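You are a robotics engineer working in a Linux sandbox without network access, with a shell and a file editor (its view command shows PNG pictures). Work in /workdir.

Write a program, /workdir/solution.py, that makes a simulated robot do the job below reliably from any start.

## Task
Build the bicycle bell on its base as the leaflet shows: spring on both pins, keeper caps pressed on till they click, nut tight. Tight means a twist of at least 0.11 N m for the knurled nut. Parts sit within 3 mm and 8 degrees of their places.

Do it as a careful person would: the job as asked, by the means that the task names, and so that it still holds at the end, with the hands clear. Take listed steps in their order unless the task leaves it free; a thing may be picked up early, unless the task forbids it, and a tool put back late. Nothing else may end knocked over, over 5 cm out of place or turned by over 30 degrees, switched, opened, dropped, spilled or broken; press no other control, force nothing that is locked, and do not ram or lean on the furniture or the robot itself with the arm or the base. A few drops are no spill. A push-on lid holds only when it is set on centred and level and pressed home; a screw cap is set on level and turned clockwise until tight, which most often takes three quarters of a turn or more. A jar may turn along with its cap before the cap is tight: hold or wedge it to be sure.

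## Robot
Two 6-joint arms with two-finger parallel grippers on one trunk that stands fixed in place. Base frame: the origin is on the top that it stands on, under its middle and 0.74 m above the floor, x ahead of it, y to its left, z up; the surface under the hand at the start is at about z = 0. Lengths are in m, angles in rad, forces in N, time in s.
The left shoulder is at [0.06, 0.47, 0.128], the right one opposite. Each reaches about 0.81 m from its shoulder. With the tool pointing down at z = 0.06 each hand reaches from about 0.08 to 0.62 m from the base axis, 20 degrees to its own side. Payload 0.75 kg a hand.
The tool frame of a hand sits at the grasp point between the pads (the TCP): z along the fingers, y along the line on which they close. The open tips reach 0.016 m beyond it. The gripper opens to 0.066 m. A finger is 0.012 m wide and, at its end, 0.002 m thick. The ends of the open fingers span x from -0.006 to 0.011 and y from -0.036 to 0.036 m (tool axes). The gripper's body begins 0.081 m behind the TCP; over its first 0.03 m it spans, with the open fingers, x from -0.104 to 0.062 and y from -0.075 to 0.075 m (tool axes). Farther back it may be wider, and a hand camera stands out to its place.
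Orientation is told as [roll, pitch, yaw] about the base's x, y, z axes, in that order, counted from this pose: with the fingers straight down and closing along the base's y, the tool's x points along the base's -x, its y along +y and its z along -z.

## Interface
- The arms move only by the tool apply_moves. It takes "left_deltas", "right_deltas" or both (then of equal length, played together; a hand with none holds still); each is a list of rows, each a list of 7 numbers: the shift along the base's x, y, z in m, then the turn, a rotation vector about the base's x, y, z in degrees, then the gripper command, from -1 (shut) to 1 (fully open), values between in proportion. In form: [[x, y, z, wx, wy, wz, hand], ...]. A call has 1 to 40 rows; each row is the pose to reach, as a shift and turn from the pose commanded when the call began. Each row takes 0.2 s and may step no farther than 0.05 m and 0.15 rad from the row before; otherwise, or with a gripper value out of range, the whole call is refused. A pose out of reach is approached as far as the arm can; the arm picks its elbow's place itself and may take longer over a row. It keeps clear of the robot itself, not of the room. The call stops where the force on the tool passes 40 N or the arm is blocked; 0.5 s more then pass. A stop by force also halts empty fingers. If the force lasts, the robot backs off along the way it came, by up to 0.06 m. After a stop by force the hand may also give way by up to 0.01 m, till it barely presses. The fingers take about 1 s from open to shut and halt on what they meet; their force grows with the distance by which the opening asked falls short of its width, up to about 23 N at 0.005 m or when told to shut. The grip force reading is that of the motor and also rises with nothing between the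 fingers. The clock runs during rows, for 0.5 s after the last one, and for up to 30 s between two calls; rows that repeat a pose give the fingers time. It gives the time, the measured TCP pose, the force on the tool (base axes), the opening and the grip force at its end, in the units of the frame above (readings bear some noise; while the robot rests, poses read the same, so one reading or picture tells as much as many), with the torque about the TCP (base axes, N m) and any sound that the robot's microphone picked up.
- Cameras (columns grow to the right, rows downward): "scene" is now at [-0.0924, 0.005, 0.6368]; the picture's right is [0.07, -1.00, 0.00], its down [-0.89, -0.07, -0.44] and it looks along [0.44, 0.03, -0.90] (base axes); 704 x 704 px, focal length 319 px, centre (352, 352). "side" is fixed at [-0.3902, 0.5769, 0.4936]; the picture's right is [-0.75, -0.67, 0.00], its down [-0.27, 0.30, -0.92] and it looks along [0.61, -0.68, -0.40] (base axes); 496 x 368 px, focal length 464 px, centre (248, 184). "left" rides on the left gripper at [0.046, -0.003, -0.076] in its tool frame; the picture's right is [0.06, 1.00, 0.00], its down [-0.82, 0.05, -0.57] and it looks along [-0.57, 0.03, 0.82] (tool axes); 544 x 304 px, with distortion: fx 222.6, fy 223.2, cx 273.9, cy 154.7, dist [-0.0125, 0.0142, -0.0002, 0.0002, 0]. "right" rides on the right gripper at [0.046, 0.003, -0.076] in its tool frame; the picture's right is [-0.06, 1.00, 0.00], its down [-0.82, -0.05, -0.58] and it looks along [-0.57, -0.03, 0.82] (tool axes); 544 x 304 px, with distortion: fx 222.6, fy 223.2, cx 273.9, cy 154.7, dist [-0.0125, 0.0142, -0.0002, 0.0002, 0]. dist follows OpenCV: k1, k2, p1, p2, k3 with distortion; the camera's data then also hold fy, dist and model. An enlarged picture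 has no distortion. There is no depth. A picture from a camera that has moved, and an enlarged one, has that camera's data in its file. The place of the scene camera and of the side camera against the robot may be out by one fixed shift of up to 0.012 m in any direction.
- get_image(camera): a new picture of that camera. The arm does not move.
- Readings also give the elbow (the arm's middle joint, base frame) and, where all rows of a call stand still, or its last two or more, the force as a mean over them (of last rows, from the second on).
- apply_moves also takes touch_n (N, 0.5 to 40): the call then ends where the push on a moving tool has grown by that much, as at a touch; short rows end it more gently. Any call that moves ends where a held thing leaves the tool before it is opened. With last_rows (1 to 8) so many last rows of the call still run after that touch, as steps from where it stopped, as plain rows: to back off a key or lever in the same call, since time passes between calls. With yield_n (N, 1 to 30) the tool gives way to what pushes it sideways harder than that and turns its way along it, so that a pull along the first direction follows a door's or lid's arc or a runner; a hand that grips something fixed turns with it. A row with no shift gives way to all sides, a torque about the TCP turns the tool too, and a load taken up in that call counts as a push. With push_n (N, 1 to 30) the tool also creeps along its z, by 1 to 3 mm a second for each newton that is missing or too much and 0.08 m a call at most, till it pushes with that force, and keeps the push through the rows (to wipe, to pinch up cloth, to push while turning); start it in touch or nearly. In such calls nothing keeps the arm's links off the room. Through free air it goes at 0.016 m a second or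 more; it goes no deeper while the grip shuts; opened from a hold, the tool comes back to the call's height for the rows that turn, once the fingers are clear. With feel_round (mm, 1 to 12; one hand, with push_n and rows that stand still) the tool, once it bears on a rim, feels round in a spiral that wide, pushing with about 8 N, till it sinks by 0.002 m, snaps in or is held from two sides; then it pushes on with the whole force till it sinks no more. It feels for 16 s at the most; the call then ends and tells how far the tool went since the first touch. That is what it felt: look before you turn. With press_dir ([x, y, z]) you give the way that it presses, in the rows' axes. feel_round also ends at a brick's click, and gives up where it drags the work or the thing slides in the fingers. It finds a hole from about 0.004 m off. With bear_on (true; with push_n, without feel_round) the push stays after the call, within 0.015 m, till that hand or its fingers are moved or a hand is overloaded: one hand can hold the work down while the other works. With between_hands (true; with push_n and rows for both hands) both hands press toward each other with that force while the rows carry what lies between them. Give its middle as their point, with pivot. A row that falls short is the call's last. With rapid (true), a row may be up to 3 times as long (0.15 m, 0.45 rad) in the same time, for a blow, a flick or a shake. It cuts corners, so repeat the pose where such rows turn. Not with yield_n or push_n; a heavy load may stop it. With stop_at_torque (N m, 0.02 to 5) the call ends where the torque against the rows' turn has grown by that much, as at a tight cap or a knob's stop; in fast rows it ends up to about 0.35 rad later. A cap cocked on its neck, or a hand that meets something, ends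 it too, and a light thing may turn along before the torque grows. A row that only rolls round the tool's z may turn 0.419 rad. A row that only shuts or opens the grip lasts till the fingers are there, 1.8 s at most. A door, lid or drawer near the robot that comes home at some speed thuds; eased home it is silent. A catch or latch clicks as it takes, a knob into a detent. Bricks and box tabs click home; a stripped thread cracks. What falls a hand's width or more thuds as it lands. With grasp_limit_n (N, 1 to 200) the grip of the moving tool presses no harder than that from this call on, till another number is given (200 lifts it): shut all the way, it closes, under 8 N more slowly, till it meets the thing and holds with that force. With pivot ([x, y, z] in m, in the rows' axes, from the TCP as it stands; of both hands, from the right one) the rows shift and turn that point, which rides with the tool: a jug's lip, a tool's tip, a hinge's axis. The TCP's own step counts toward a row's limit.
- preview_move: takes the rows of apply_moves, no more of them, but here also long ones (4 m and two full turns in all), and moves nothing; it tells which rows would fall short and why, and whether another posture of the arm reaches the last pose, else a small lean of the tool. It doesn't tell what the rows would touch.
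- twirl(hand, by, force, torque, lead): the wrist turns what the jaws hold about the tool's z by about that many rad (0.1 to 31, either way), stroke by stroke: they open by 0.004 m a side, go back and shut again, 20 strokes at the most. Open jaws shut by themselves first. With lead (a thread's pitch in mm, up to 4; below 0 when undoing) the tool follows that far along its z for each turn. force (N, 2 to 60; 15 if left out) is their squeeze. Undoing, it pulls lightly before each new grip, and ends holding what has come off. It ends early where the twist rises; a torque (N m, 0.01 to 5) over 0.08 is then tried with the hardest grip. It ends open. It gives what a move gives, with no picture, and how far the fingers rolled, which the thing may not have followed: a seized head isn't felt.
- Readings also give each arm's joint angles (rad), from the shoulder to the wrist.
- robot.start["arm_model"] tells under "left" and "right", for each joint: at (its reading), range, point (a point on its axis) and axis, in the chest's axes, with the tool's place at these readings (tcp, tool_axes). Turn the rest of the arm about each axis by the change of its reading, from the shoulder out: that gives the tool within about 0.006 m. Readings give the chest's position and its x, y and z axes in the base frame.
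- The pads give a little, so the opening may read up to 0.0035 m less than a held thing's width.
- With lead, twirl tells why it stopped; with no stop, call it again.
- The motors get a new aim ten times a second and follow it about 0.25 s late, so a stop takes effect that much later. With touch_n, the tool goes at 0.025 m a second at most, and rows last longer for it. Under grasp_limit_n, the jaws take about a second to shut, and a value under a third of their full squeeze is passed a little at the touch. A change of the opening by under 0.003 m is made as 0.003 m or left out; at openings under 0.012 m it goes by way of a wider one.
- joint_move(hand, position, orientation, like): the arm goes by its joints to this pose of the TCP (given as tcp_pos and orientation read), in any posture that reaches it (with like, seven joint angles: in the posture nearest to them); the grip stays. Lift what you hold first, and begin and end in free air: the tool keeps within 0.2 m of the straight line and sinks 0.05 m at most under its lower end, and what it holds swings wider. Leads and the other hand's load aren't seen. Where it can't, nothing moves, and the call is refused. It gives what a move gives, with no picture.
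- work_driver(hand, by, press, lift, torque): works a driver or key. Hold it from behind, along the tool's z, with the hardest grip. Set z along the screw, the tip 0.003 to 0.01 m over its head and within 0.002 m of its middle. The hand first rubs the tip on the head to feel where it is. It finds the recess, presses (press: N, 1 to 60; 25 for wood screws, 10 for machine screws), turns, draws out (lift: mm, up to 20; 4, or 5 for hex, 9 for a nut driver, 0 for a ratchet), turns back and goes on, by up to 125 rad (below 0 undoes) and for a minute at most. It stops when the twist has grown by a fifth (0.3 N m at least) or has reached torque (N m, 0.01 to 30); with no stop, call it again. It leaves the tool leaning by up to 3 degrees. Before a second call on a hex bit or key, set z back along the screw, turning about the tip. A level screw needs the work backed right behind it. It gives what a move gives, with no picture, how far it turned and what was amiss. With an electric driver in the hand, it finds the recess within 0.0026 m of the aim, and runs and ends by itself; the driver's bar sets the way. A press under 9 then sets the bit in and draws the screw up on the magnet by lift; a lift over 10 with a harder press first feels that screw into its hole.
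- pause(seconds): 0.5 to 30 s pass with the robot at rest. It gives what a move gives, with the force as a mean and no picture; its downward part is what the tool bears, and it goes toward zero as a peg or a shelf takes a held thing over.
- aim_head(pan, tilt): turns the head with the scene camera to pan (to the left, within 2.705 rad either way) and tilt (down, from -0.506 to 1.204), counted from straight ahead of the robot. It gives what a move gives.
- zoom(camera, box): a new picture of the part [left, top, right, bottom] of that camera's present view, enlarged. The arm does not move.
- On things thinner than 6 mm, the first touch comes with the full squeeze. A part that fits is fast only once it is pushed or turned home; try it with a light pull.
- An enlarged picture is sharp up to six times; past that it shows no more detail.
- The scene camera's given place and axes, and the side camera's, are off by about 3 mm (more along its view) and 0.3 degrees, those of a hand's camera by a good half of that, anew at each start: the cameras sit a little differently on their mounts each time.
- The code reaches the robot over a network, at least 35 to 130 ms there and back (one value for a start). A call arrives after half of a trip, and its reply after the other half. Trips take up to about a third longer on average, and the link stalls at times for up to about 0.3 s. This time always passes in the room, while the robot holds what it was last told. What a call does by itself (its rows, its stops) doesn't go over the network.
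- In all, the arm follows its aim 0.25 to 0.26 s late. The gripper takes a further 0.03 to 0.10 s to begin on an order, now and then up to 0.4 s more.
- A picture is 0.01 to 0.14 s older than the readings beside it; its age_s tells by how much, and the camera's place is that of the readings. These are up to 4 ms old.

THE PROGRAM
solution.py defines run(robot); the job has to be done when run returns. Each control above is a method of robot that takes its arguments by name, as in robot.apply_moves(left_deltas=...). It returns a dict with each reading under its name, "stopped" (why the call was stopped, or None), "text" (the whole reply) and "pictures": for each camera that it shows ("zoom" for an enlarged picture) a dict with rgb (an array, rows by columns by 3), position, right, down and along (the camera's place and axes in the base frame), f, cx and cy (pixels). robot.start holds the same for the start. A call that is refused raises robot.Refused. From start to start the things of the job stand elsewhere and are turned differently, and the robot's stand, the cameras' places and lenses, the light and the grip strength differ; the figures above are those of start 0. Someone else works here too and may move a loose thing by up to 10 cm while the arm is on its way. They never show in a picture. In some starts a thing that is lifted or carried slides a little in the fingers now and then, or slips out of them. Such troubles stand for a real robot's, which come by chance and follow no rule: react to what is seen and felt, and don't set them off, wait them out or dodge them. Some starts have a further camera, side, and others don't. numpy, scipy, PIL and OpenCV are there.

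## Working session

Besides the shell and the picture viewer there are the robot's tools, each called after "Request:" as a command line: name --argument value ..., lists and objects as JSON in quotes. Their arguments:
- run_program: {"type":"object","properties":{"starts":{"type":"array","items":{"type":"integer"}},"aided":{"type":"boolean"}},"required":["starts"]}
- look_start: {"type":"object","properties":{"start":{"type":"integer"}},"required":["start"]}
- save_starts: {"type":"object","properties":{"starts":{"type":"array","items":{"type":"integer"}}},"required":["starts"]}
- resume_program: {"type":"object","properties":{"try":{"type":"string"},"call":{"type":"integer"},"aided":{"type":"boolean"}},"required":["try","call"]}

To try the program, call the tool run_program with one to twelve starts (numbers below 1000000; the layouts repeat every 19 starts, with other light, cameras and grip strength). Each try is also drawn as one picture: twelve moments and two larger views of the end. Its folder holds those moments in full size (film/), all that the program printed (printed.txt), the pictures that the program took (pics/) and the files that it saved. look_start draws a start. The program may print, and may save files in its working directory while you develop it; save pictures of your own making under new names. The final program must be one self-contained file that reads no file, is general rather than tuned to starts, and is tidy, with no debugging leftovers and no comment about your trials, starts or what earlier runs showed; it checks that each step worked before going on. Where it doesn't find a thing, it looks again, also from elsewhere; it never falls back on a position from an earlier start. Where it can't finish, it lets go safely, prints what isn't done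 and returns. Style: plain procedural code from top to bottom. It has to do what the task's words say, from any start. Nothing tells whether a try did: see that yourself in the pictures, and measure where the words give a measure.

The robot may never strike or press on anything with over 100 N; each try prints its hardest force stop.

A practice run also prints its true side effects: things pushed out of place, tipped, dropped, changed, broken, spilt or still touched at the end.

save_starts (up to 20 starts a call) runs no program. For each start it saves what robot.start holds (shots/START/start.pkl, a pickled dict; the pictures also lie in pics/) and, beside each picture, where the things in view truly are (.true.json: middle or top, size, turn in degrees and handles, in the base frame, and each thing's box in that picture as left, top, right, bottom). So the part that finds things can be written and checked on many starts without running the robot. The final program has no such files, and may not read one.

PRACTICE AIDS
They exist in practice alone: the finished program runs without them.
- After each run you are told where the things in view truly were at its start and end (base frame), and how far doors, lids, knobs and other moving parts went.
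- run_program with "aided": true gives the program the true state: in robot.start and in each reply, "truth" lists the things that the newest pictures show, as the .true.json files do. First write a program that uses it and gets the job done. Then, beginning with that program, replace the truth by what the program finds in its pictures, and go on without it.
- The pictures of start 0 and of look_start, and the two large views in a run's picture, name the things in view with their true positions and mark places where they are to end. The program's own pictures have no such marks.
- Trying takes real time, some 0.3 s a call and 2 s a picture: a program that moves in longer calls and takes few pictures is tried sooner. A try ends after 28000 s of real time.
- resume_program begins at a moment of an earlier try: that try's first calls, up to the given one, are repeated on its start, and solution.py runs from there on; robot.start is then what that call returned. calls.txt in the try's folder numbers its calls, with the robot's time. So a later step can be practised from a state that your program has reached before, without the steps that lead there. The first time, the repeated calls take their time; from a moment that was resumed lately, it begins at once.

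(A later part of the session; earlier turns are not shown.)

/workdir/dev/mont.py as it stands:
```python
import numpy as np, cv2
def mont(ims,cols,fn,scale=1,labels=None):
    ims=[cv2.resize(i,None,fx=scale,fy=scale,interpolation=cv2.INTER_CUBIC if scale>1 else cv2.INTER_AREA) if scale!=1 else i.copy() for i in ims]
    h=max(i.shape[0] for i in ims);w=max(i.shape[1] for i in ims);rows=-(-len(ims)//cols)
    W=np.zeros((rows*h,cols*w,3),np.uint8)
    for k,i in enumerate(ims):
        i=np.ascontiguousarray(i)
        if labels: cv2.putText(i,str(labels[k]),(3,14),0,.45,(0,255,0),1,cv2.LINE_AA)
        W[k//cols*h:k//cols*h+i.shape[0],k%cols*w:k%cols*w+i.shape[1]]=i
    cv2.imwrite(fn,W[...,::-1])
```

```bash
cd /workdir; grep -n "MISHAP\|== \|identify \|####\|CHAOS\|TRUTH\|  off \|askew" runs/040_start11/dbg.txt | cut -c1-220 | head -90
```

```text
17:  identify dome scene [ 356. -193.   33.] 2 0.88 | true [ 355. -198.   32.] 0
19:  identify dome scene [ 356. -193.   33.] 2 0.89 | true [ 355. -198.   32.] 0
21:  identify nut scene [415.  83.   7.] 0 0.6 | true [ 260. -317.    7.] 0
23:  identify nut scene [415.  83.   7.] 0 0.56 | true [ 260. -317.    7.] 0
25:  identify nut scene [ 262. -312.    7.] 0 0.69 | true [ 260. -317.    7.] 0
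46:  identify rotor left [392.  90.  13.] 1 0.91 | true [392.  85.  13.] 0
47:#### checkpoint 45 lever t=76
48:== plan lever left 0.0
131:  off lever [-0.11  0.21  0.17] 1.7 2.1
132:  TRUTH bell yaw -89.4 lever [0.311, 0.12] z[0.076, 0.097] y-88 t3
133:  askew 1.7
134:#### checkpoint 110 spring t=131
135:== plan spring left 24.0
171:CHAOS drop spring [0.2525, 0.14, 0.1714]
172:  REPLY CHAOS the held thing left the tool 
173:MISHAP spring CHAOS the held thing left the tool
174:#### checkpoint 146 spring t=163
177:  identify spring scene [ 540. -122.    3.] 44 0.37 | true [233. 120.  17.] 135
179:  identify spring scene [231. 123.  17.] 86 0.45 | true [233. 120.  17.] 135
181:  identify spring scene [234. 124.  17.] 84 0.51 | true [233. 120.  17.] 135
183:  identify spring scene [ 536. -157.    3.] 64 0.29 | true [233. 120.  17.] 135
188:  identify spring left [233. 123.  17.] 63 0.28 | true [233. 120.  17.] 135
193:  identify spring left [233. 123.  17.] 45 0.27 | true [233. 120.  17.] 135
194:MISHAP spring what was taken for it is something else
195:#### checkpoint 168 spring t=203
198:  identify spring scene [ 539. -123.    3.] 58 0.35 | true [233. 120.  17.] 135
200:  identify spring scene [ 536. -153.    3.] 55 0.36 | true [233. 120.  17.] 135
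205:  identify spring left [-63. 105.   3.] 37 0.09 | true [233. 120.  17.] 135
210:  identify spring left [-50. 188.   9.] 26 0.37 | true [233. 120.  17.] 135
212:  identify spring left [-63. 272.   3.] 26 0.11 | true [233. 120.  17.] 135
214:  identify spring left [-99.  73.   3.] 25 0.18 | true [233. 120.  17.] 135
216:  identify spring left [-98. 145.   3.] 23 0.33 | true [233. 120.  17.] 135
218:  identify spring left [-63. 223.   3.] 27 0.12 | true [233. 120.  17.] 135
224:  identify spring right [301.  30.   9.] 90 0.11 | true [233. 120.  17.] 135
226:  identify spring right [557.  60.   3.] 69 0.14 | true [233. 120.  17.] 135
228:  identify spring right [290.  97.  81.] 31 0.07 | true [233. 120.  17.] 135
234:  identify spring left [ -54. -138.    6.] 25 0.2 | true [233. 120.  17.] 135
236:  identify spring left [ -88. -259.    3.] 88 0.35 | true [233. 120.  17.] 135
241:  identify spring left [553.  -1.   3.] 32 0.32 | true [233. 120.  17.] 135
246:  identify spring left [-60. 202.   3.] 72 0.12 | true [233. 120.  17.] 135
251:  identify spring left [-69. 151.   3.] 89 0.35 | true [233. 120.  17.] 135
252:== shove spring left [0.02 0.03 0.  ]
286:#### checkpoint 254 spring t=326
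291:  identify spring left [-63. 155.   3.] 65 0.22 | true [233. 120.  17.] 135
296:  identify spring left [-60. 154.   3.] 67 0.14 | true [233. 120.  17.] 135
297:MISHAP spring what was taken for it is something else
298:#### checkpoint 262 spring t=339
301:  identify spring scene [ 540. -132.    3.] 17 0.29 | true [233. 120.  17.] 135
303:  identify spring scene [235. 123.  17.] 66 0.49 | true [233. 120.  17.] 135
305:  identify spring scene [231. 123.  17.] 87 0.46 | true [233. 120.  17.] 135
307:  identify spring scene [ 536. -153.    3.] 55 0.45 | true [233. 120.  17.] 135
312:  identify spring left [233. 124.  17.] 51 0.45 | true [233. 120.  17.] 135
313:== plan spring left -48.0
396:  off spring [ 0.09 -4.14  2.2  -0.11 -4.12  1.99] -0.35 1.37
455:  off spring [ 5.69 -2.9  -0.7  -4.7  -0.2  -0.02] -18.81 2.87
518:  off spring [ 0.33 -1.44  0.43 -2.03 -1.2   0.34] -4.13 0.56
551:MISHAP spring stopped in row 1 (left hand): the held thing left the tool; the commanded pose is now the measured one
557:#### checkpoint 452 spring t=494
573:  identify spring scene [ 541. -125.    3.] 44 0.33 | true [371. 202.   3.] 180
575:  identify spring scene [370. 205.   3.] 16 0.51 | true [371. 202.   3.] 180
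577:  identify spring scene [370. 205.   3.] 21 0.53 | true [371. 202.   3.] 180
579:  identify spring scene [ 538. -141.    3.] 64 0.36 | true [371. 202.   3.] 180
584:  identify spring left [371. 206.   3.] 27 0.5 | true [371. 202.   3.] 180
585:== plan spring left -24.0
602:MISHAP spring the fingers did not get down to it
609:#### checkpoint 500 spring t=550
614:  identify spring left [371. 207.   3.] 3 0.59 | true [371. 202.   3.] 180
615:== plan spring left -12.0
691:  off spring [-0.23  0.48  3.8  -0.49  0.5   3.15] -0.45 1.84
709:  off spring [-1.06 -0.14 -0.22 -0.31 -0.19 -0.05] 1.31 0.62
710:  TRUTH bell yaw -89.4 lever [0.315, 0.123] z[0.075, 0.098] y-114 t5; spring [0.301, 0.089] z[0.078, 0.085] y87 t180
```

```bash
cd /workdir; sed -n 313,712p runs/040_start11/dbg.txt | grep -v "   sink\|   rise" | tr -s ' ' | sed 's/\[ /[/g; s/ \]/]/g' | grep -v "fixed\]\|^ fixed\|travel" | paste -sd' ' | sed 's/####/\n####/g; s/ part / /g; s/  */ /g; s/\[v\([0-9]*\) [a-z]*\]/v\1/g' | cut -c1-5000
```

```text
== plan spring left -48.0 v81 around 0.5 986 [-0.44 -1.59 -0.09 0.36 0.08 0.2] v82 spring 0.34 [-0.25 -0.52 1.55 1.43 -1.15 0.46] v83 spring 0.33 [0.68 1.14 -1.23 1.33 -0.3 0.32] v84 spring 0.3 [-0.06 -0.24 1.2 0.31 -0.47 -0.07] shut 39.4 -0.83 [0.36 0.43 -2.02] v85 spring 0.34 [-0.23 0.2 0.55 -1.28 0.89 0.03] v86 spring 0.44 [0.18 0.22 -2.72 -9.23 18.65 8.36] v87 spring 0.33 [0.65 -0.83 -0.01 -0.34 0.17 0.71] v88 spring 0.39 [-0.75 -0.63 0.58 -6.02 -9.03 -4.88] v89 spring 0.43 [-0.01 -1.52 0.19 -0.31 -0.11 0.04] v92 lever 0.0 [0. 0. 0. 0. 0. 0.] at [-4.83 -2.36 93.27 0.55 -0.69 0.45] v93 spring 0.44 [-0.44 2.06 -1.68 -0.33 0.17 0.1] v95 lever 0.53 [-0.1 0.02 0.94 -2.22 -1.6 -0.13] at [2.12 -2. 24.7 2.3 2.1 0.47] v96 spring 0.69 [-0.31 1.39 0.06 0.68 0.82 -0.3] at [-1.32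 1.46 15. 1.23 1.69 -0.95] short 0.81 v98 spring 0.61 [-0.92 -2.93 -1.41 -0.07 0.86 0.08] off spring [0.09 -4.14 2.2 -0.11 -4.12 1.99] -0.35 1.37 seated False [-1.85 -3.91 1.64 0.61 1.09 -0.82] v100 spring 0.3 [0.6 0.86 2.64 1.16 -1.45 -0.3] v101 spring 0.78 [-2.75 7.5 -4.14 0.01 2.59 12.49] v104 lever 0.57 [-0.08 -0.16 0.68 -1.48 -1.12 2.56] at [1.87 5.83 26.43 1.04 4.1 14.17] v105 spring 0.8 [-0.43 -0.07 0.66 0.02 0.03 0.07] v107 lever 0.57 [0.08 -0.2 0.57 -1.55 -1.16 -0.07] at [1.57 5.93 26.97 1.08 4.12 14.47] v108 spring 0.55 [1.11 2.73 -2.65 -0.7 -1.18 0.08] v109 spring 0.76 [1.66 5.47 -2.47 -0.7 1.11 -6.53] at [-2.61 7.16 11.56 -0.22 0.82 -6.23] short 0.09 v111 spring 0.57 [-1.52 -1.62 -1.03 1.48 0.46 -0.14] v112 spring 0.69 [0.25 -0.53 -3.14 0.26 2.04 -12.59] off spring [5.69 -2.9 -0.7 -4.7 -0.2 -0.02] -18.81 2.87 seated False [-5.01 -2.91 -0.52 -0.32 2.86 -19.7] v114 spring 0.55 [-0.47 0.54 -1.95 -0.66 0.74 0.27] v115 spring 0.69 [0.13 1.89 -1.73 -0.95 1.12 -5.68] v118 lever 0.58 [-0.11 -0.19 0.45 -1.35 -2.01 0.21] at [-2.23 -2.89 28.07 -0.59 3.94 -24.52] v119 spring 0.35 [-0.58 1.28 0.07 1.69 1.46 -0.39] v120 spring 0.71 [-0.28 1.92 -0.23 2.43 -0.22 -0.14] v122 lever 0.47 [-0.64 -0.09 0.94 -0.75 -1.23 -0.37] at [-4.93 -2.1 26.38 -0.55 3.82 -26.09] v123 spring 0.37 [-0.15 -2.57 -0.74 -1.42 0.34 0.27] v124 spring 0.75 [1.44 -6.52 -0.47 -0.48 0.23 -6.18] at [0.68 -6.57 13.22 0.12 1.22 -14.33] short -1.09 v126 spring 0.65 [-0.17 -2.4 -1.22 0.29 0.88 -0.06] off spring [0.33 -1.44 0.43 -2.03 -1.2 0.34] -4.13 0.56 seated False [-0.39 -1.81 -0.24 0.2 0.4 -4.44] v128 spring 0.11 [0.02 0.51 0.14 1.33 0.72 -0.26] v129 spring 0.39 [-0.49 -6.98 -4.82 -0.07 3.04 -7.26] v132 lever 0.24 [0.24 0.91 -0.14 -1.81 -0.69 2.97] at [-14.89 -15.7 25.92 1.61 1.78 -8.47] v133 spring 0.57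 [0.3 -3. 0.31 -1.02 0.26 0.15] v135 lever 0.19 [-0.54 1.14 0.04 -0.99 -0.96 0.96] at [-12.96 -17.43 26.08 0.52 1.99 -8.53] REPLY stopped in row 1 (left hand): the held thing left the tool; the commanded pose is now the measured one heard: thud | stopped in row 1 (left hand): the held thing left the tool; the commanded pose is now the measured one MISHAP spring stopped in row 1 (left hand): the held thing left the tool; the commanded pose is now the measured one 
#### checkpoint 452 spring t=494 v136 around 0.59 985 [-12.62 -15.69 -3.09 3.94 0.68 3.71] v139 lever 0.61 [-0.32 0.04 -0.08 -0.56 -1.3 0.44] v140 spring 0.16 [-0.24 0.07 -0.69 -1.16 0.1 0.93] v141 spring 0.18 [-0.33 0.11 -1.43 -2.04 -0.11 1.56] v142 identify spring scene [541. -125. 3.] 44 0.33 | true [371. 202. 3.] 180 v143 identify spring scene [370. 205. 3.] 16 0.51 | true [371. 202. 3.] 180 v144 identify spring scene [370. 205. 3.] 21 0.53 | true [371. 202. 3.] 180 v145 identify spring scene [538. -141. 3.] 64 0.36 | true [371. 202. 3.] 180 v146 around 0.49 1167 [1.13 -1.41 1.94 0.65 -0.41 0.15] v147 identify spring left [371. 206. 3.] 27 0.5 | true [371. 202. 3.] 180 == plan spring left -24.0 v148 around 0.76 120 [-8.62 0.93 8.33 -0.71 -3.32 0.75] v149 spring 0.48 [-2.31 -0.55 0.08 18.68 -11.95 0.71] v150 spring 0.46 [1.76 1.73 -1.09 11.4 -7.33 1.05] MISHAP spring the fingers did not get down to it 
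#### checkpoint 500 spring t=550 v151 around 0.47 1159 [0.77 -1.18 1.8 0.6 -0.36 0.17] v152 identify spring left [371. 207. 3.] 3 0.59 | true [371. 202. 3.] 180 == plan spring left -12.0 v153 around 0.49 1799 [-0.64 2.62 -1.33 -0.76 0.54 0.28] v154 spring 0.49 [-0. -0.51 0.43 -0.45 0.4 -0.72] v155 spring 0.46 [0.23 0.11 -0.01 -5.15 3.41 -0.] v156 spring 0.42 [0.25 -0.2 -0.06 1.12 -0.47 -0.07] shut 39.4 0.39 [-2.05 0.82 -0.41] v157 spring 0.42 [-1.83 0.73 0.09 0.73 -0.19 -0.33] v158 spring 0.42 [0.08 0.24 0.35 0.1 -0.16 -0.01] v159 spring 0.37 [-0.02 0.52 -0.37 -0.12 -1.65 0.05] v160 spring 0.43 [-0.11 0.74 -0.45 -3.41 -3.8 2.81] v163 lever 0.06 [-0.15 0.27 0.1 -0.4 0.13 -0.8] at [-4.46 -0.61 88.62 -3.44 -3.39 4.19] v164 spring 0.42 [-0.25 -0.37 -0.35 0.3 1.32 -0.17] v166 lever 0.2 [-0.92 0.84 -0.29 -1.94 -1.25 0.33] at [-0.02 0.09 25.67 0.25 1.54 -0.09] v167 spring 0.41 [0.42 0.4 -0.56 -0.23 0.81 0.23] at [-0.88 1.27 13.71 0.3 2.05 0.29] short 0.23 v169 spring 0.43 [-0.44 -0.22 0.54 0.81 1.05 -0.71] off spring [-0.23 0.48 3.8 -0.49 0.5 3.15] -0.45 1.84 seated True [-0.24 0.46 3.61 1.32 1.43 -0.46] open False [-0.93 -1.28 -0.21] v173 lever 0.16 [-0.25 0.2 0.41 -2.21 0.94 0.39] v174 spring 0.47 [-0.68 -0.16 -0.13 -0.34 -0.52 1.31] v175 spring 0.52 [-0.96 -0.24 -0.31 3.6 4.55 0.45] off spring [-1.06 -0.14 -0.22 -0.31 -0.19 -0.05] 1.31 0.62 TRUTH bell yaw -89.4 lever [0.315, 0.123] z[0.075, 0.098] y-114 t5; spring [0.301, 0.089] z[0.078, 0.085] y87 t180
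```

```bash
cd /workdir; sed -n 176,252p runs/040_start11/dbg.txt | grep "identify" | paste - - | cut -c1-120 | head -40; cat dev/vm.py
```

```text
  [v37 identify]	  identify spring scene [ 540. -122.    3.] 44 0.37 | true [233. 120.  17.] 135
  [v38 identify]	  identify spring scene [231. 123.  17.] 86 0.45 | true [233. 120.  17.] 135
  [v39 identify]	  identify spring scene [234. 124.  17.] 84 0.51 | true [233. 120.  17.] 135
  [v40 identify]	  identify spring scene [ 536. -157.    3.] 64 0.29 | true [233. 120.  17.] 135
  [v42 identify]	  identify spring left [233. 123.  17.] 63 0.28 | true [233. 120.  17.] 135
  [v44 identify]	  identify spring left [233. 123.  17.] 45 0.27 | true [233. 120.  17.] 135
  [v45 identify]	  identify spring scene [ 539. -123.    3.] 58 0.35 | true [233. 120.  17.] 135
  [v46 identify]	  identify spring scene [ 536. -153.    3.] 55 0.36 | true [233. 120.  17.] 135
  [v48 identify]	  identify spring left [-63. 105.   3.] 37 0.09 | true [233. 120.  17.] 135
  [v50 identify]	  identify spring left [-50. 188.   9.] 26 0.37 | true [233. 120.  17.] 135
  [v51 identify]	  identify spring left [-63. 272.   3.] 26 0.11 | true [233. 120.  17.] 135
  [v52 identify]	  identify spring left [-99.  73.   3.] 25 0.18 | true [233. 120.  17.] 135
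  [v53 identify]	  identify spring left [-98. 145.   3.] 23 0.33 | true [233. 120.  17.] 135
  [v54 identify]	  identify spring left [-63. 223.   3.] 27 0.12 | true [233. 120.  17.] 135
  [v56 identify]	  identify spring right [301.  30.   9.] 90 0.11 | true [233. 120.  17.] 135
  [v57 identify]	  identify spring right [557.  60.   3.] 69 0.14 | true [233. 120.  17.] 135
  [v58 identify]	  identify spring right [290.  97.  81.] 31 0.07 | true [233. 120.  17.] 135
  [v60 identify]	  identify spring left [ -54. -138.    6.] 25 0.2 | true [233. 120.  17.] 135
  [v61 identify]	  identify spring left [ -88. -259.    3.] 88 0.35 | true [233. 120.  17.] 135
  [v63 identify]	  identify spring left [553.  -1.   3.] 32 0.32 | true [233. 120.  17.] 135
  [v65 identify]	  identify spring left [-60. 202.   3.] 72 0.12 | true [233. 120.  17.] 135
  [v67 identify]	  identify spring left [-69. 151.   3.] 89 0.35 | true [233. 120.  17.] 135
import sys,glob,cv2
sys.path.insert(0,'/workdir/dev')
from mont import mont
d=glob.glob('/workdir/runs/%s*'%sys.argv[1])[0]; ids=eval(sys.argv[2]); ims=[];L=[]
cols=int(sys.argv[3]) if len(sys.argv)>3 else 3; H=int(sys.argv[4]) if len(sys.argv)>4 else 420
for i in ids:
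    f=glob.glob(d+'/v/%03d_*.jpg'%i)
    if not f: continue
    im=cv2.imread(f[0])[...,::-1]; k=min(H/im.shape[0],1.3*H/im.shape[1]); ims.append(cv2.resize(im,None,fx=k,fy=k,interpolation=cv2.INTER_AREA)); L.append(f[0].split('/')[-1][:-4]+' %dx%d'%im.shape[1::-1])
mont(ims,cols,'/tmp/m.png',labels=L)
```

```bash
cd /workdir; python dev/vm.py 040_start11 "[37,38,42,44,50,53,86,89,96,98,101,112,126,132,139,175]" 4 330
```

```text
(no output)
```

View /tmp/m.png

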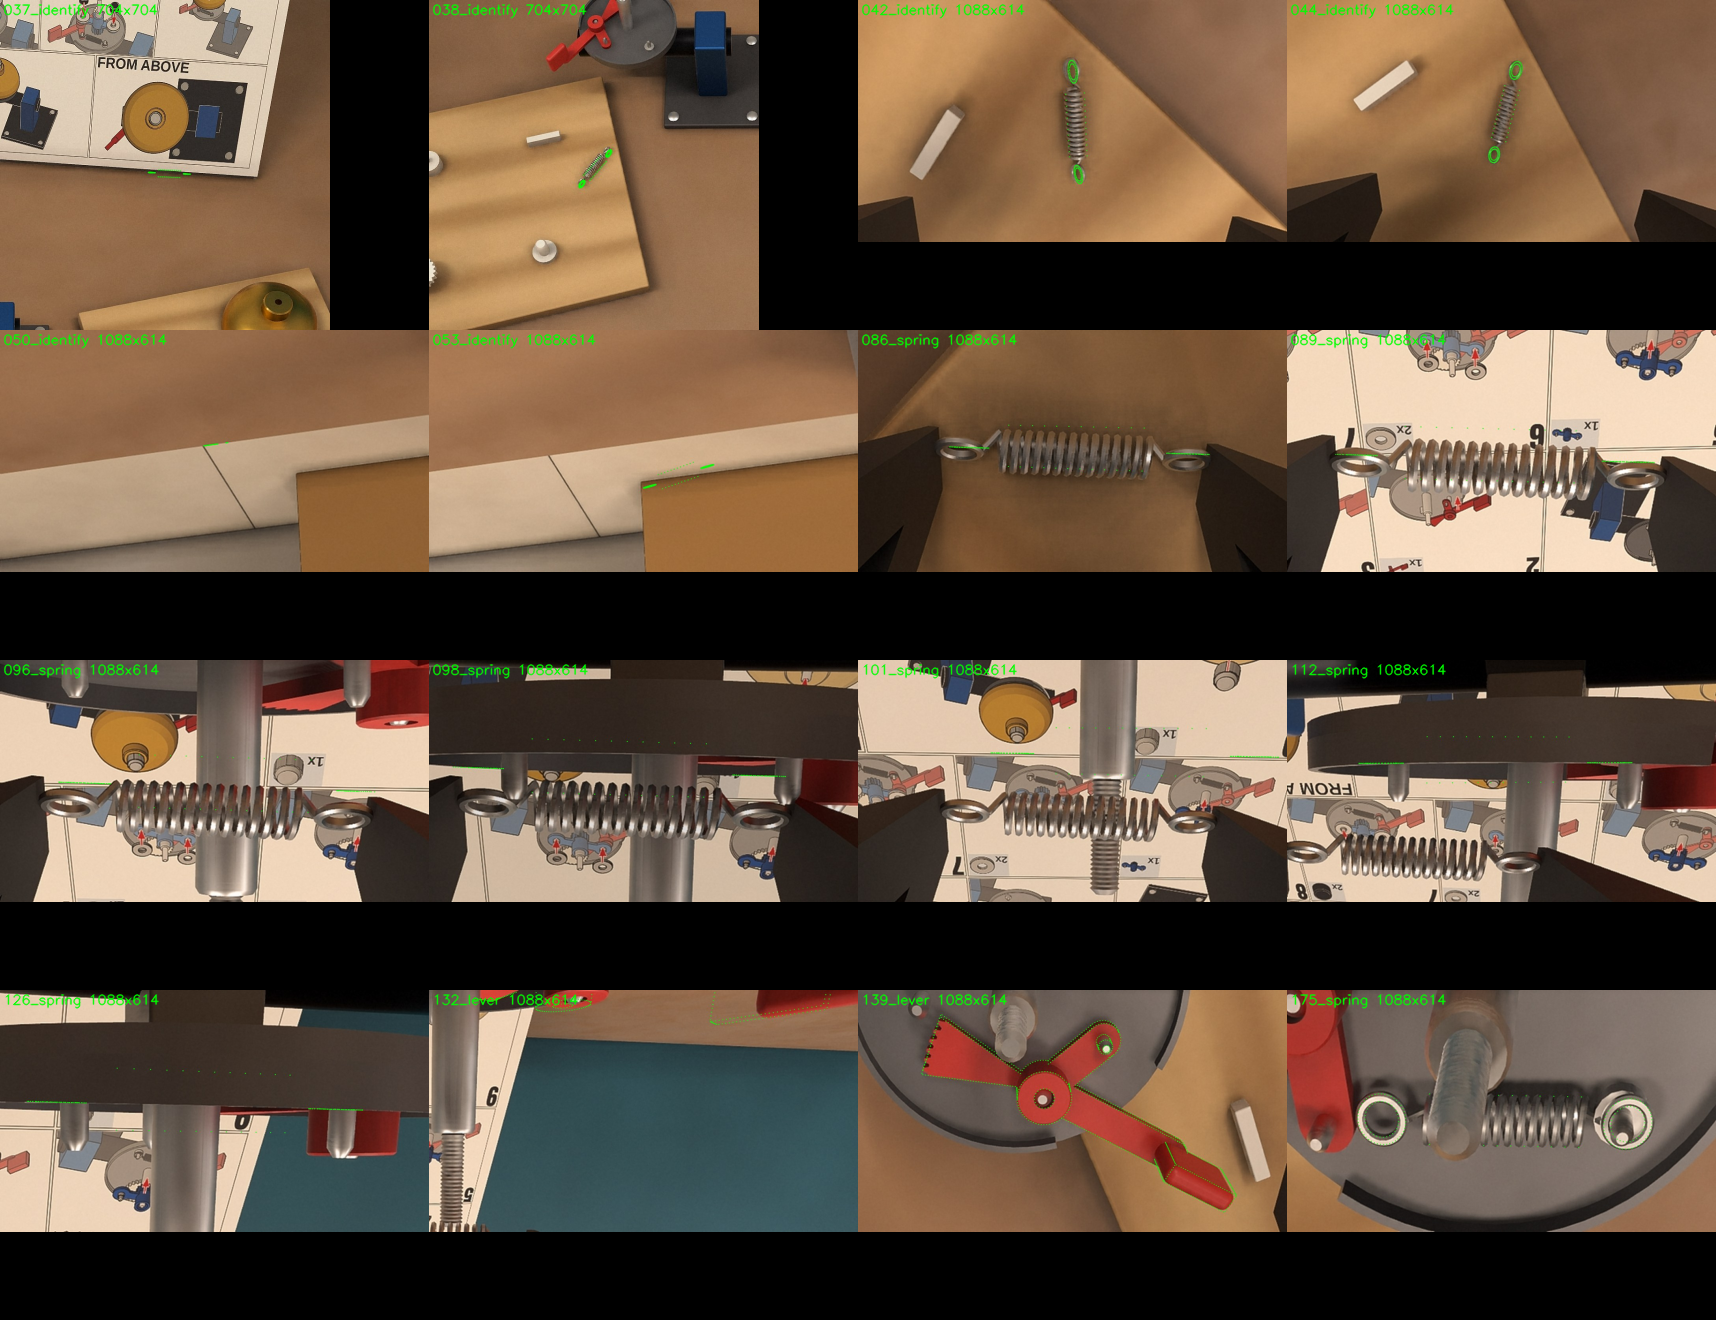

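```bash
cd /workdir; ls runs/040_start11 | head -30; sed -n 585,609p runs/040_start11/dbg.txt | cut -c1-170; for d in runs/03[124]_*; do echo -n "$d: "; grep TRUTH $d/dbg.txt 2>/dev/null| grep -o "bell yaw [-0-9.]*\|lever \[[^]]*\] z\[[^]]*\] y[-0-9]* t[0-9]*" | sed 's/.* y\([-0-9]*\) t\([0-9]*\)/\1\/\2/; s/bell yaw.*//' | paste -sd' ' | tr -s ' '; done
```

```text
calls.txt
ck_110.pkl
ck_146.pkl
ck_168.pkl
ck_254.pkl
ck_262.pkl
ck_45.pkl
ck_452.pkl
ck_500.pkl
dbg.txt
film
film.png
pics
printed.txt
solution.py
v
== plan spring left -24.0
  travel left 4 [47. 42. 47.] [47. 47.]
  [v148 around]
  around 0.76 120 [-8.62  0.93  8.33 -0.71 -3.32  0.75]
  [v149 spring]
  part spring 0.48 [ -2.31  -0.55   0.08  18.68 -11.95   0.71]
   sink 14.3 [  1.99   0.31 -28.77] [ 1.21  1.17 -0.17] F-1
   sink 10.1 [  1.22  -0.73 -20.16] [ 0.09  0.66 -0.13] F1
   sink 7.1 [  1.45   0.03 -13.15] [-0.15  0.04 -0.18] F1
   sink 5.0 [-0.31  0.01 -7.35] [-0.11 -0.11 -0.1 ] F0
   sink 5.0 [-2.32  0.64 -3.86] [ 0.17  0.03 -0.  ] F2
   sink 3.9 [-3.34 -0.44 -0.76] [0.26 0.3  0.09] F4
  [v150 spring]
  part spring 0.46 [ 1.76  1.73 -1.09 11.4  -7.33  1.05]
   sink 4.9 [ 1.43 -1.67 -8.89] [ 3.78 -1.93  0.27] F4
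   sink 3.1 [  1.11  -4.86 -14.05] [ 0.94 -0.51  0.56] F14
   sink 4.9 [  0.8   -5.58 -15.09] [ 0.32 -0.19  0.79] F20
MISHAP spring the fingers did not get down to it
   rise [ -2.41 -12.13   6.07] [-1.36 -0.86  0.67] [-2.0, 4.0, -1.9]
   rise [-3.13 -4.17  4.48] [-0.76 -0.43  0.93] [4.8, -7.4, -1.9]
   rise [-0.63 -0.26  6.88] [-0.75 -0.44  0.93] [4.5, -7.9, -1.5]
   rise [ 0.6   0.04 10.77] [-1.11 -0.52  0.77] [4.1, -6.9, -2.2]
   rise [ 0.5   3.07 20.47] [-0.96 -0.5   0.72] [4.1, -4.5, -3.3]
   rise [ 0.26  6.9  34.99] [-0.46 -0.35  0.57] [-0.1, 0.1, -5.7]
#### checkpoint 500 spring t=550
runs/031_start10:  -90/5 -90/0 -90/0 -90/0 -90/0 -90/0 -90/0 -90/0 -90/0 -90/0 -90/0 -90/0 -90/0
runs/031_start12:  -91/0 -90/0 -88/0 -88/0 -88/0 -88/0 -88/0 -88/0
runs/031_start13:  -89/0 -92/0 -92/0 -92/0 -92/0 -92/0 -92/0 -92/0 -92/0 -92/0 -92/0 -92/0 -92/0 -92/0
runs/031_start14:  -89/0 -91/0 -91/0 -91/0 -91/0 -91/0 -91/0 -91/0 -91/0 -91/0 -91/0
runs/031_start2:  -90/1 -93/0 -93/0 -93/0 -93/0 -93/0 -93/0 -93/0 -93/0 -93/0 -93/0 -93/0 -93/0 -93/0 -93/0
runs/031_start3:  -89/3 -92/0 -92/0 -92/0 -92/0 -92/0 -92/0 -92/0 -92/0 -92/0 -92/0 -92/0 -92/0 -92/0
runs/031_start8:  88/5 87/0 87/0 87/0 87/0 87/0 87/0 87/0 87/0 87/0 87/0 87/0 87/0 87/0
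runs/031_start9:  -90/5 -93/0 -93/0 -82/0 -82/0 -82/0 -82/0 -82/0 -82/0 -82/0 -82/0 -82/0 -82/0
runs/032_start11:  -90/5 -90/0 -90/0 -90/0 -90/0 -90/0 -90/0 -90/0 -90/0 -90/0 -90/0 -90/0 -90/0 -90/0 -90/0
runs/032_start12:  -89/0 -89/0 -89/0 -89/0 -89/0 -89/0 -89/0 -89/0 -89/0 -89/0 -89/0 -89/0 -89/0 -89/0
runs/032_start14:  -89/0 -89/0 -89/0 -89/0 -89/0 -89/0 -89/0 -89/0 -89/0 -89/0 -89/0 -89/0 -89/0 -89/0
runs/032_start15:  -88/0 -88/0 -88/0 -88/0 -88/0 -88/0 -88/0 -88/0 -88/0 -88/0 -88/0 -88/0 -88/0 -88/0
runs/032_start16:  -89/4 -86/0 -86/0 -86/0 -86/0 -86/0 -86/0 -86/0 -86/0 -86/0 -86/0 -86/0 -86/0
runs/032_start4:  -90/4 -93/0 -93/0 -93/0 -93/0 -93/0 -93/0 -93/0 -93/0 -93/0 -93/0 -93/0 -93/0 -93/0
runs/032_start5:  -88/0 -96/0 -96/0 -96/0 -96/0 -96/0 -96/0 -96/0 -96/0 -96/0 -96/0 -96/0 -96/0 -96/0 -96/0 -96/0
runs/032_start9:  -90/5 -90/0 -90/0 -90/0 -90/0 -90/0 -90/0 -90/0 -90/0 -90/0 -90/0 -90/0 -90/0
runs/034_start40: 
runs/034_start41: 
runs/034_start44: 
runs/034_start46: 
runs/034_start51: 
runs/034_start57: 
```

```bash
cd /workdir; cat dev/idt.py; ls runs/040_start9/v | head -80 | paste -sd' '
```

```text
# offline identify cases: case(file) -> world, part, view, record
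exec(open('/workdir/dev/base.py').read())
import os
PARTS=parts_in_order(); _W={}
def loadview(f):
    d=pickle.load(open(f,'rb')); v=d['view']; F=v['frame']
    view=prepared(dict(v,rgb=cv2.imdecode(d['rgb'],1),right=F[:3,0],down=F[:3,1],along=F[:3,2],position=F[:3,3])); return view
def run_world(run):
    if run not in _W:
        w,_=pickle.load(open(sorted(glob.glob(run+'/ck_*.pkl'))[0],'rb'))
        _W[run]=w
    return _W[run]
SH=dict(stand=stand_shape(),gear=gear_board_shape(),dome=dome_board_shape(),leaflet=leaflet_shape())
def case(f):
    r=pickle.load(open(f,'rb')); run=os.path.dirname(os.path.dirname(f)); w0=run_world(run)
    view=loadview('%s/v/%03d.pkl'%(run,r['n']))
    old={(len(s['solids']),len(s['points'])):s for s,_ in w0['fixed']}
    def new(s): return SH['stand'] if s is w0['stand'] else SH['leaflet'] if s is w0['leaflet'] else SH['gear'] if s is w0['boards'][0] else SH['dome'] if s is w0['boards'][1] else robot_shape(w0['hands'].values())
    w=dict(w0,fixed=[(new(old[a,b]),F) for a,b,F in r['fixed']],bell=r['bell'],stand=SH['stand'],leaflet=SH['leaflet'],boards=[SH['gear'],SH['dome']])
    w['parts']=[dict(p,frame=q['frame'],built=q['built'],pegged=bool(q.get('pegged',q['rest']))) for p,q in zip(PARTS,r['parts'])]
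    for p in w['parts']:
        F=[F for s,F in w['fixed'] if p['rest'] and s is w['boards'][p['rest'][0]]]
        p['peg']=F[0]@pose(np.array(p['rest'][1:])*MM) if F else None
    w['lenses']={k:dict(l,table=r['table']) for k,l in w0['lenses'].items()}
    if r['finger']:
        h=dict(w['hands'][view['camera']],opening=r['finger'][0],read=r['finger'][1],offset=np.zeros(3),lean=np.eye(3),tips=np.zeros(3),held=None)
        w['hands']=dict(w['hands']); w['hands'][view['camera']]=h
    return w,part_of(w,r['part']),view,r
def verdict(part,frame,r):
    c=carry(frame,part['middle']); best=None
    for t in r['truth']:
        d=norm(np.array(t['centre'][:2])-c[:2]); dz=abs(t['centre'][2]-c[2]); dt=abs(lean_of(frame)-t['tilt'])
        if part['kind'] in('ring','spring'): dt=min(dt,abs(180-lean_of(frame)-t['tilt']))
        if best is None or d<best[0]: best=(d,dz,dt)
    if best is None or best[0]>.02: return 'false'
    return 'good' if best[0]<.013 and best[1]<.004 and best[2]<16 else 'posed'
001.pkl 001_fingers.jpg 002.pkl 002_fingers.jpg 003.pkl 003_identify.jpg 004.pkl 004_identify.jpg 005.pkl 005_identify.jpg 006.pkl 006_identify.jpg 007.pkl 007_around.jpg 008.pkl 008_fixed.jpg 009.pkl 009_fixed.jpg 010.pkl 010_around.jpg 011.pkl 011_fixed.jpg 012.pkl 012_fixed.jpg 013.pkl 013_lever.jpg 014.pkl 014_lever.jpg 015.pkl 015_lever.jpg 016.pkl 016_lever.jpg 017.pkl 017_lever.jpg 018.pkl 018_lever.jpg 019.pkl 019_fixed.jpg 020.pkl 020_fixed.jpg 021.pkl 021_lever.jpg 022.pkl 022_fixed.jpg 023.pkl 023_lever.jpg 024.pkl 024_fixed.jpg 025.pkl 025_fixed.jpg 026.pkl 026_fixed.jpg 027.pkl 027_lever.jpg 028.pkl 028_lever.jpg 029.pkl 029_spring.jpg 030.pkl 030_spring.jpg 031.pkl 031_spring.jpg 032.pkl 032_spring.jpg 033.pkl 033_spring.jpg 034.pkl 034_around.jpg 035.pkl 035_around.jpg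 036.pkl 036_around.jpg 037.pkl 037_identify.jpg 038.pkl 038_around.jpg 039.pkl 039_identify.jpg 040.pkl 040_around.jpg
```

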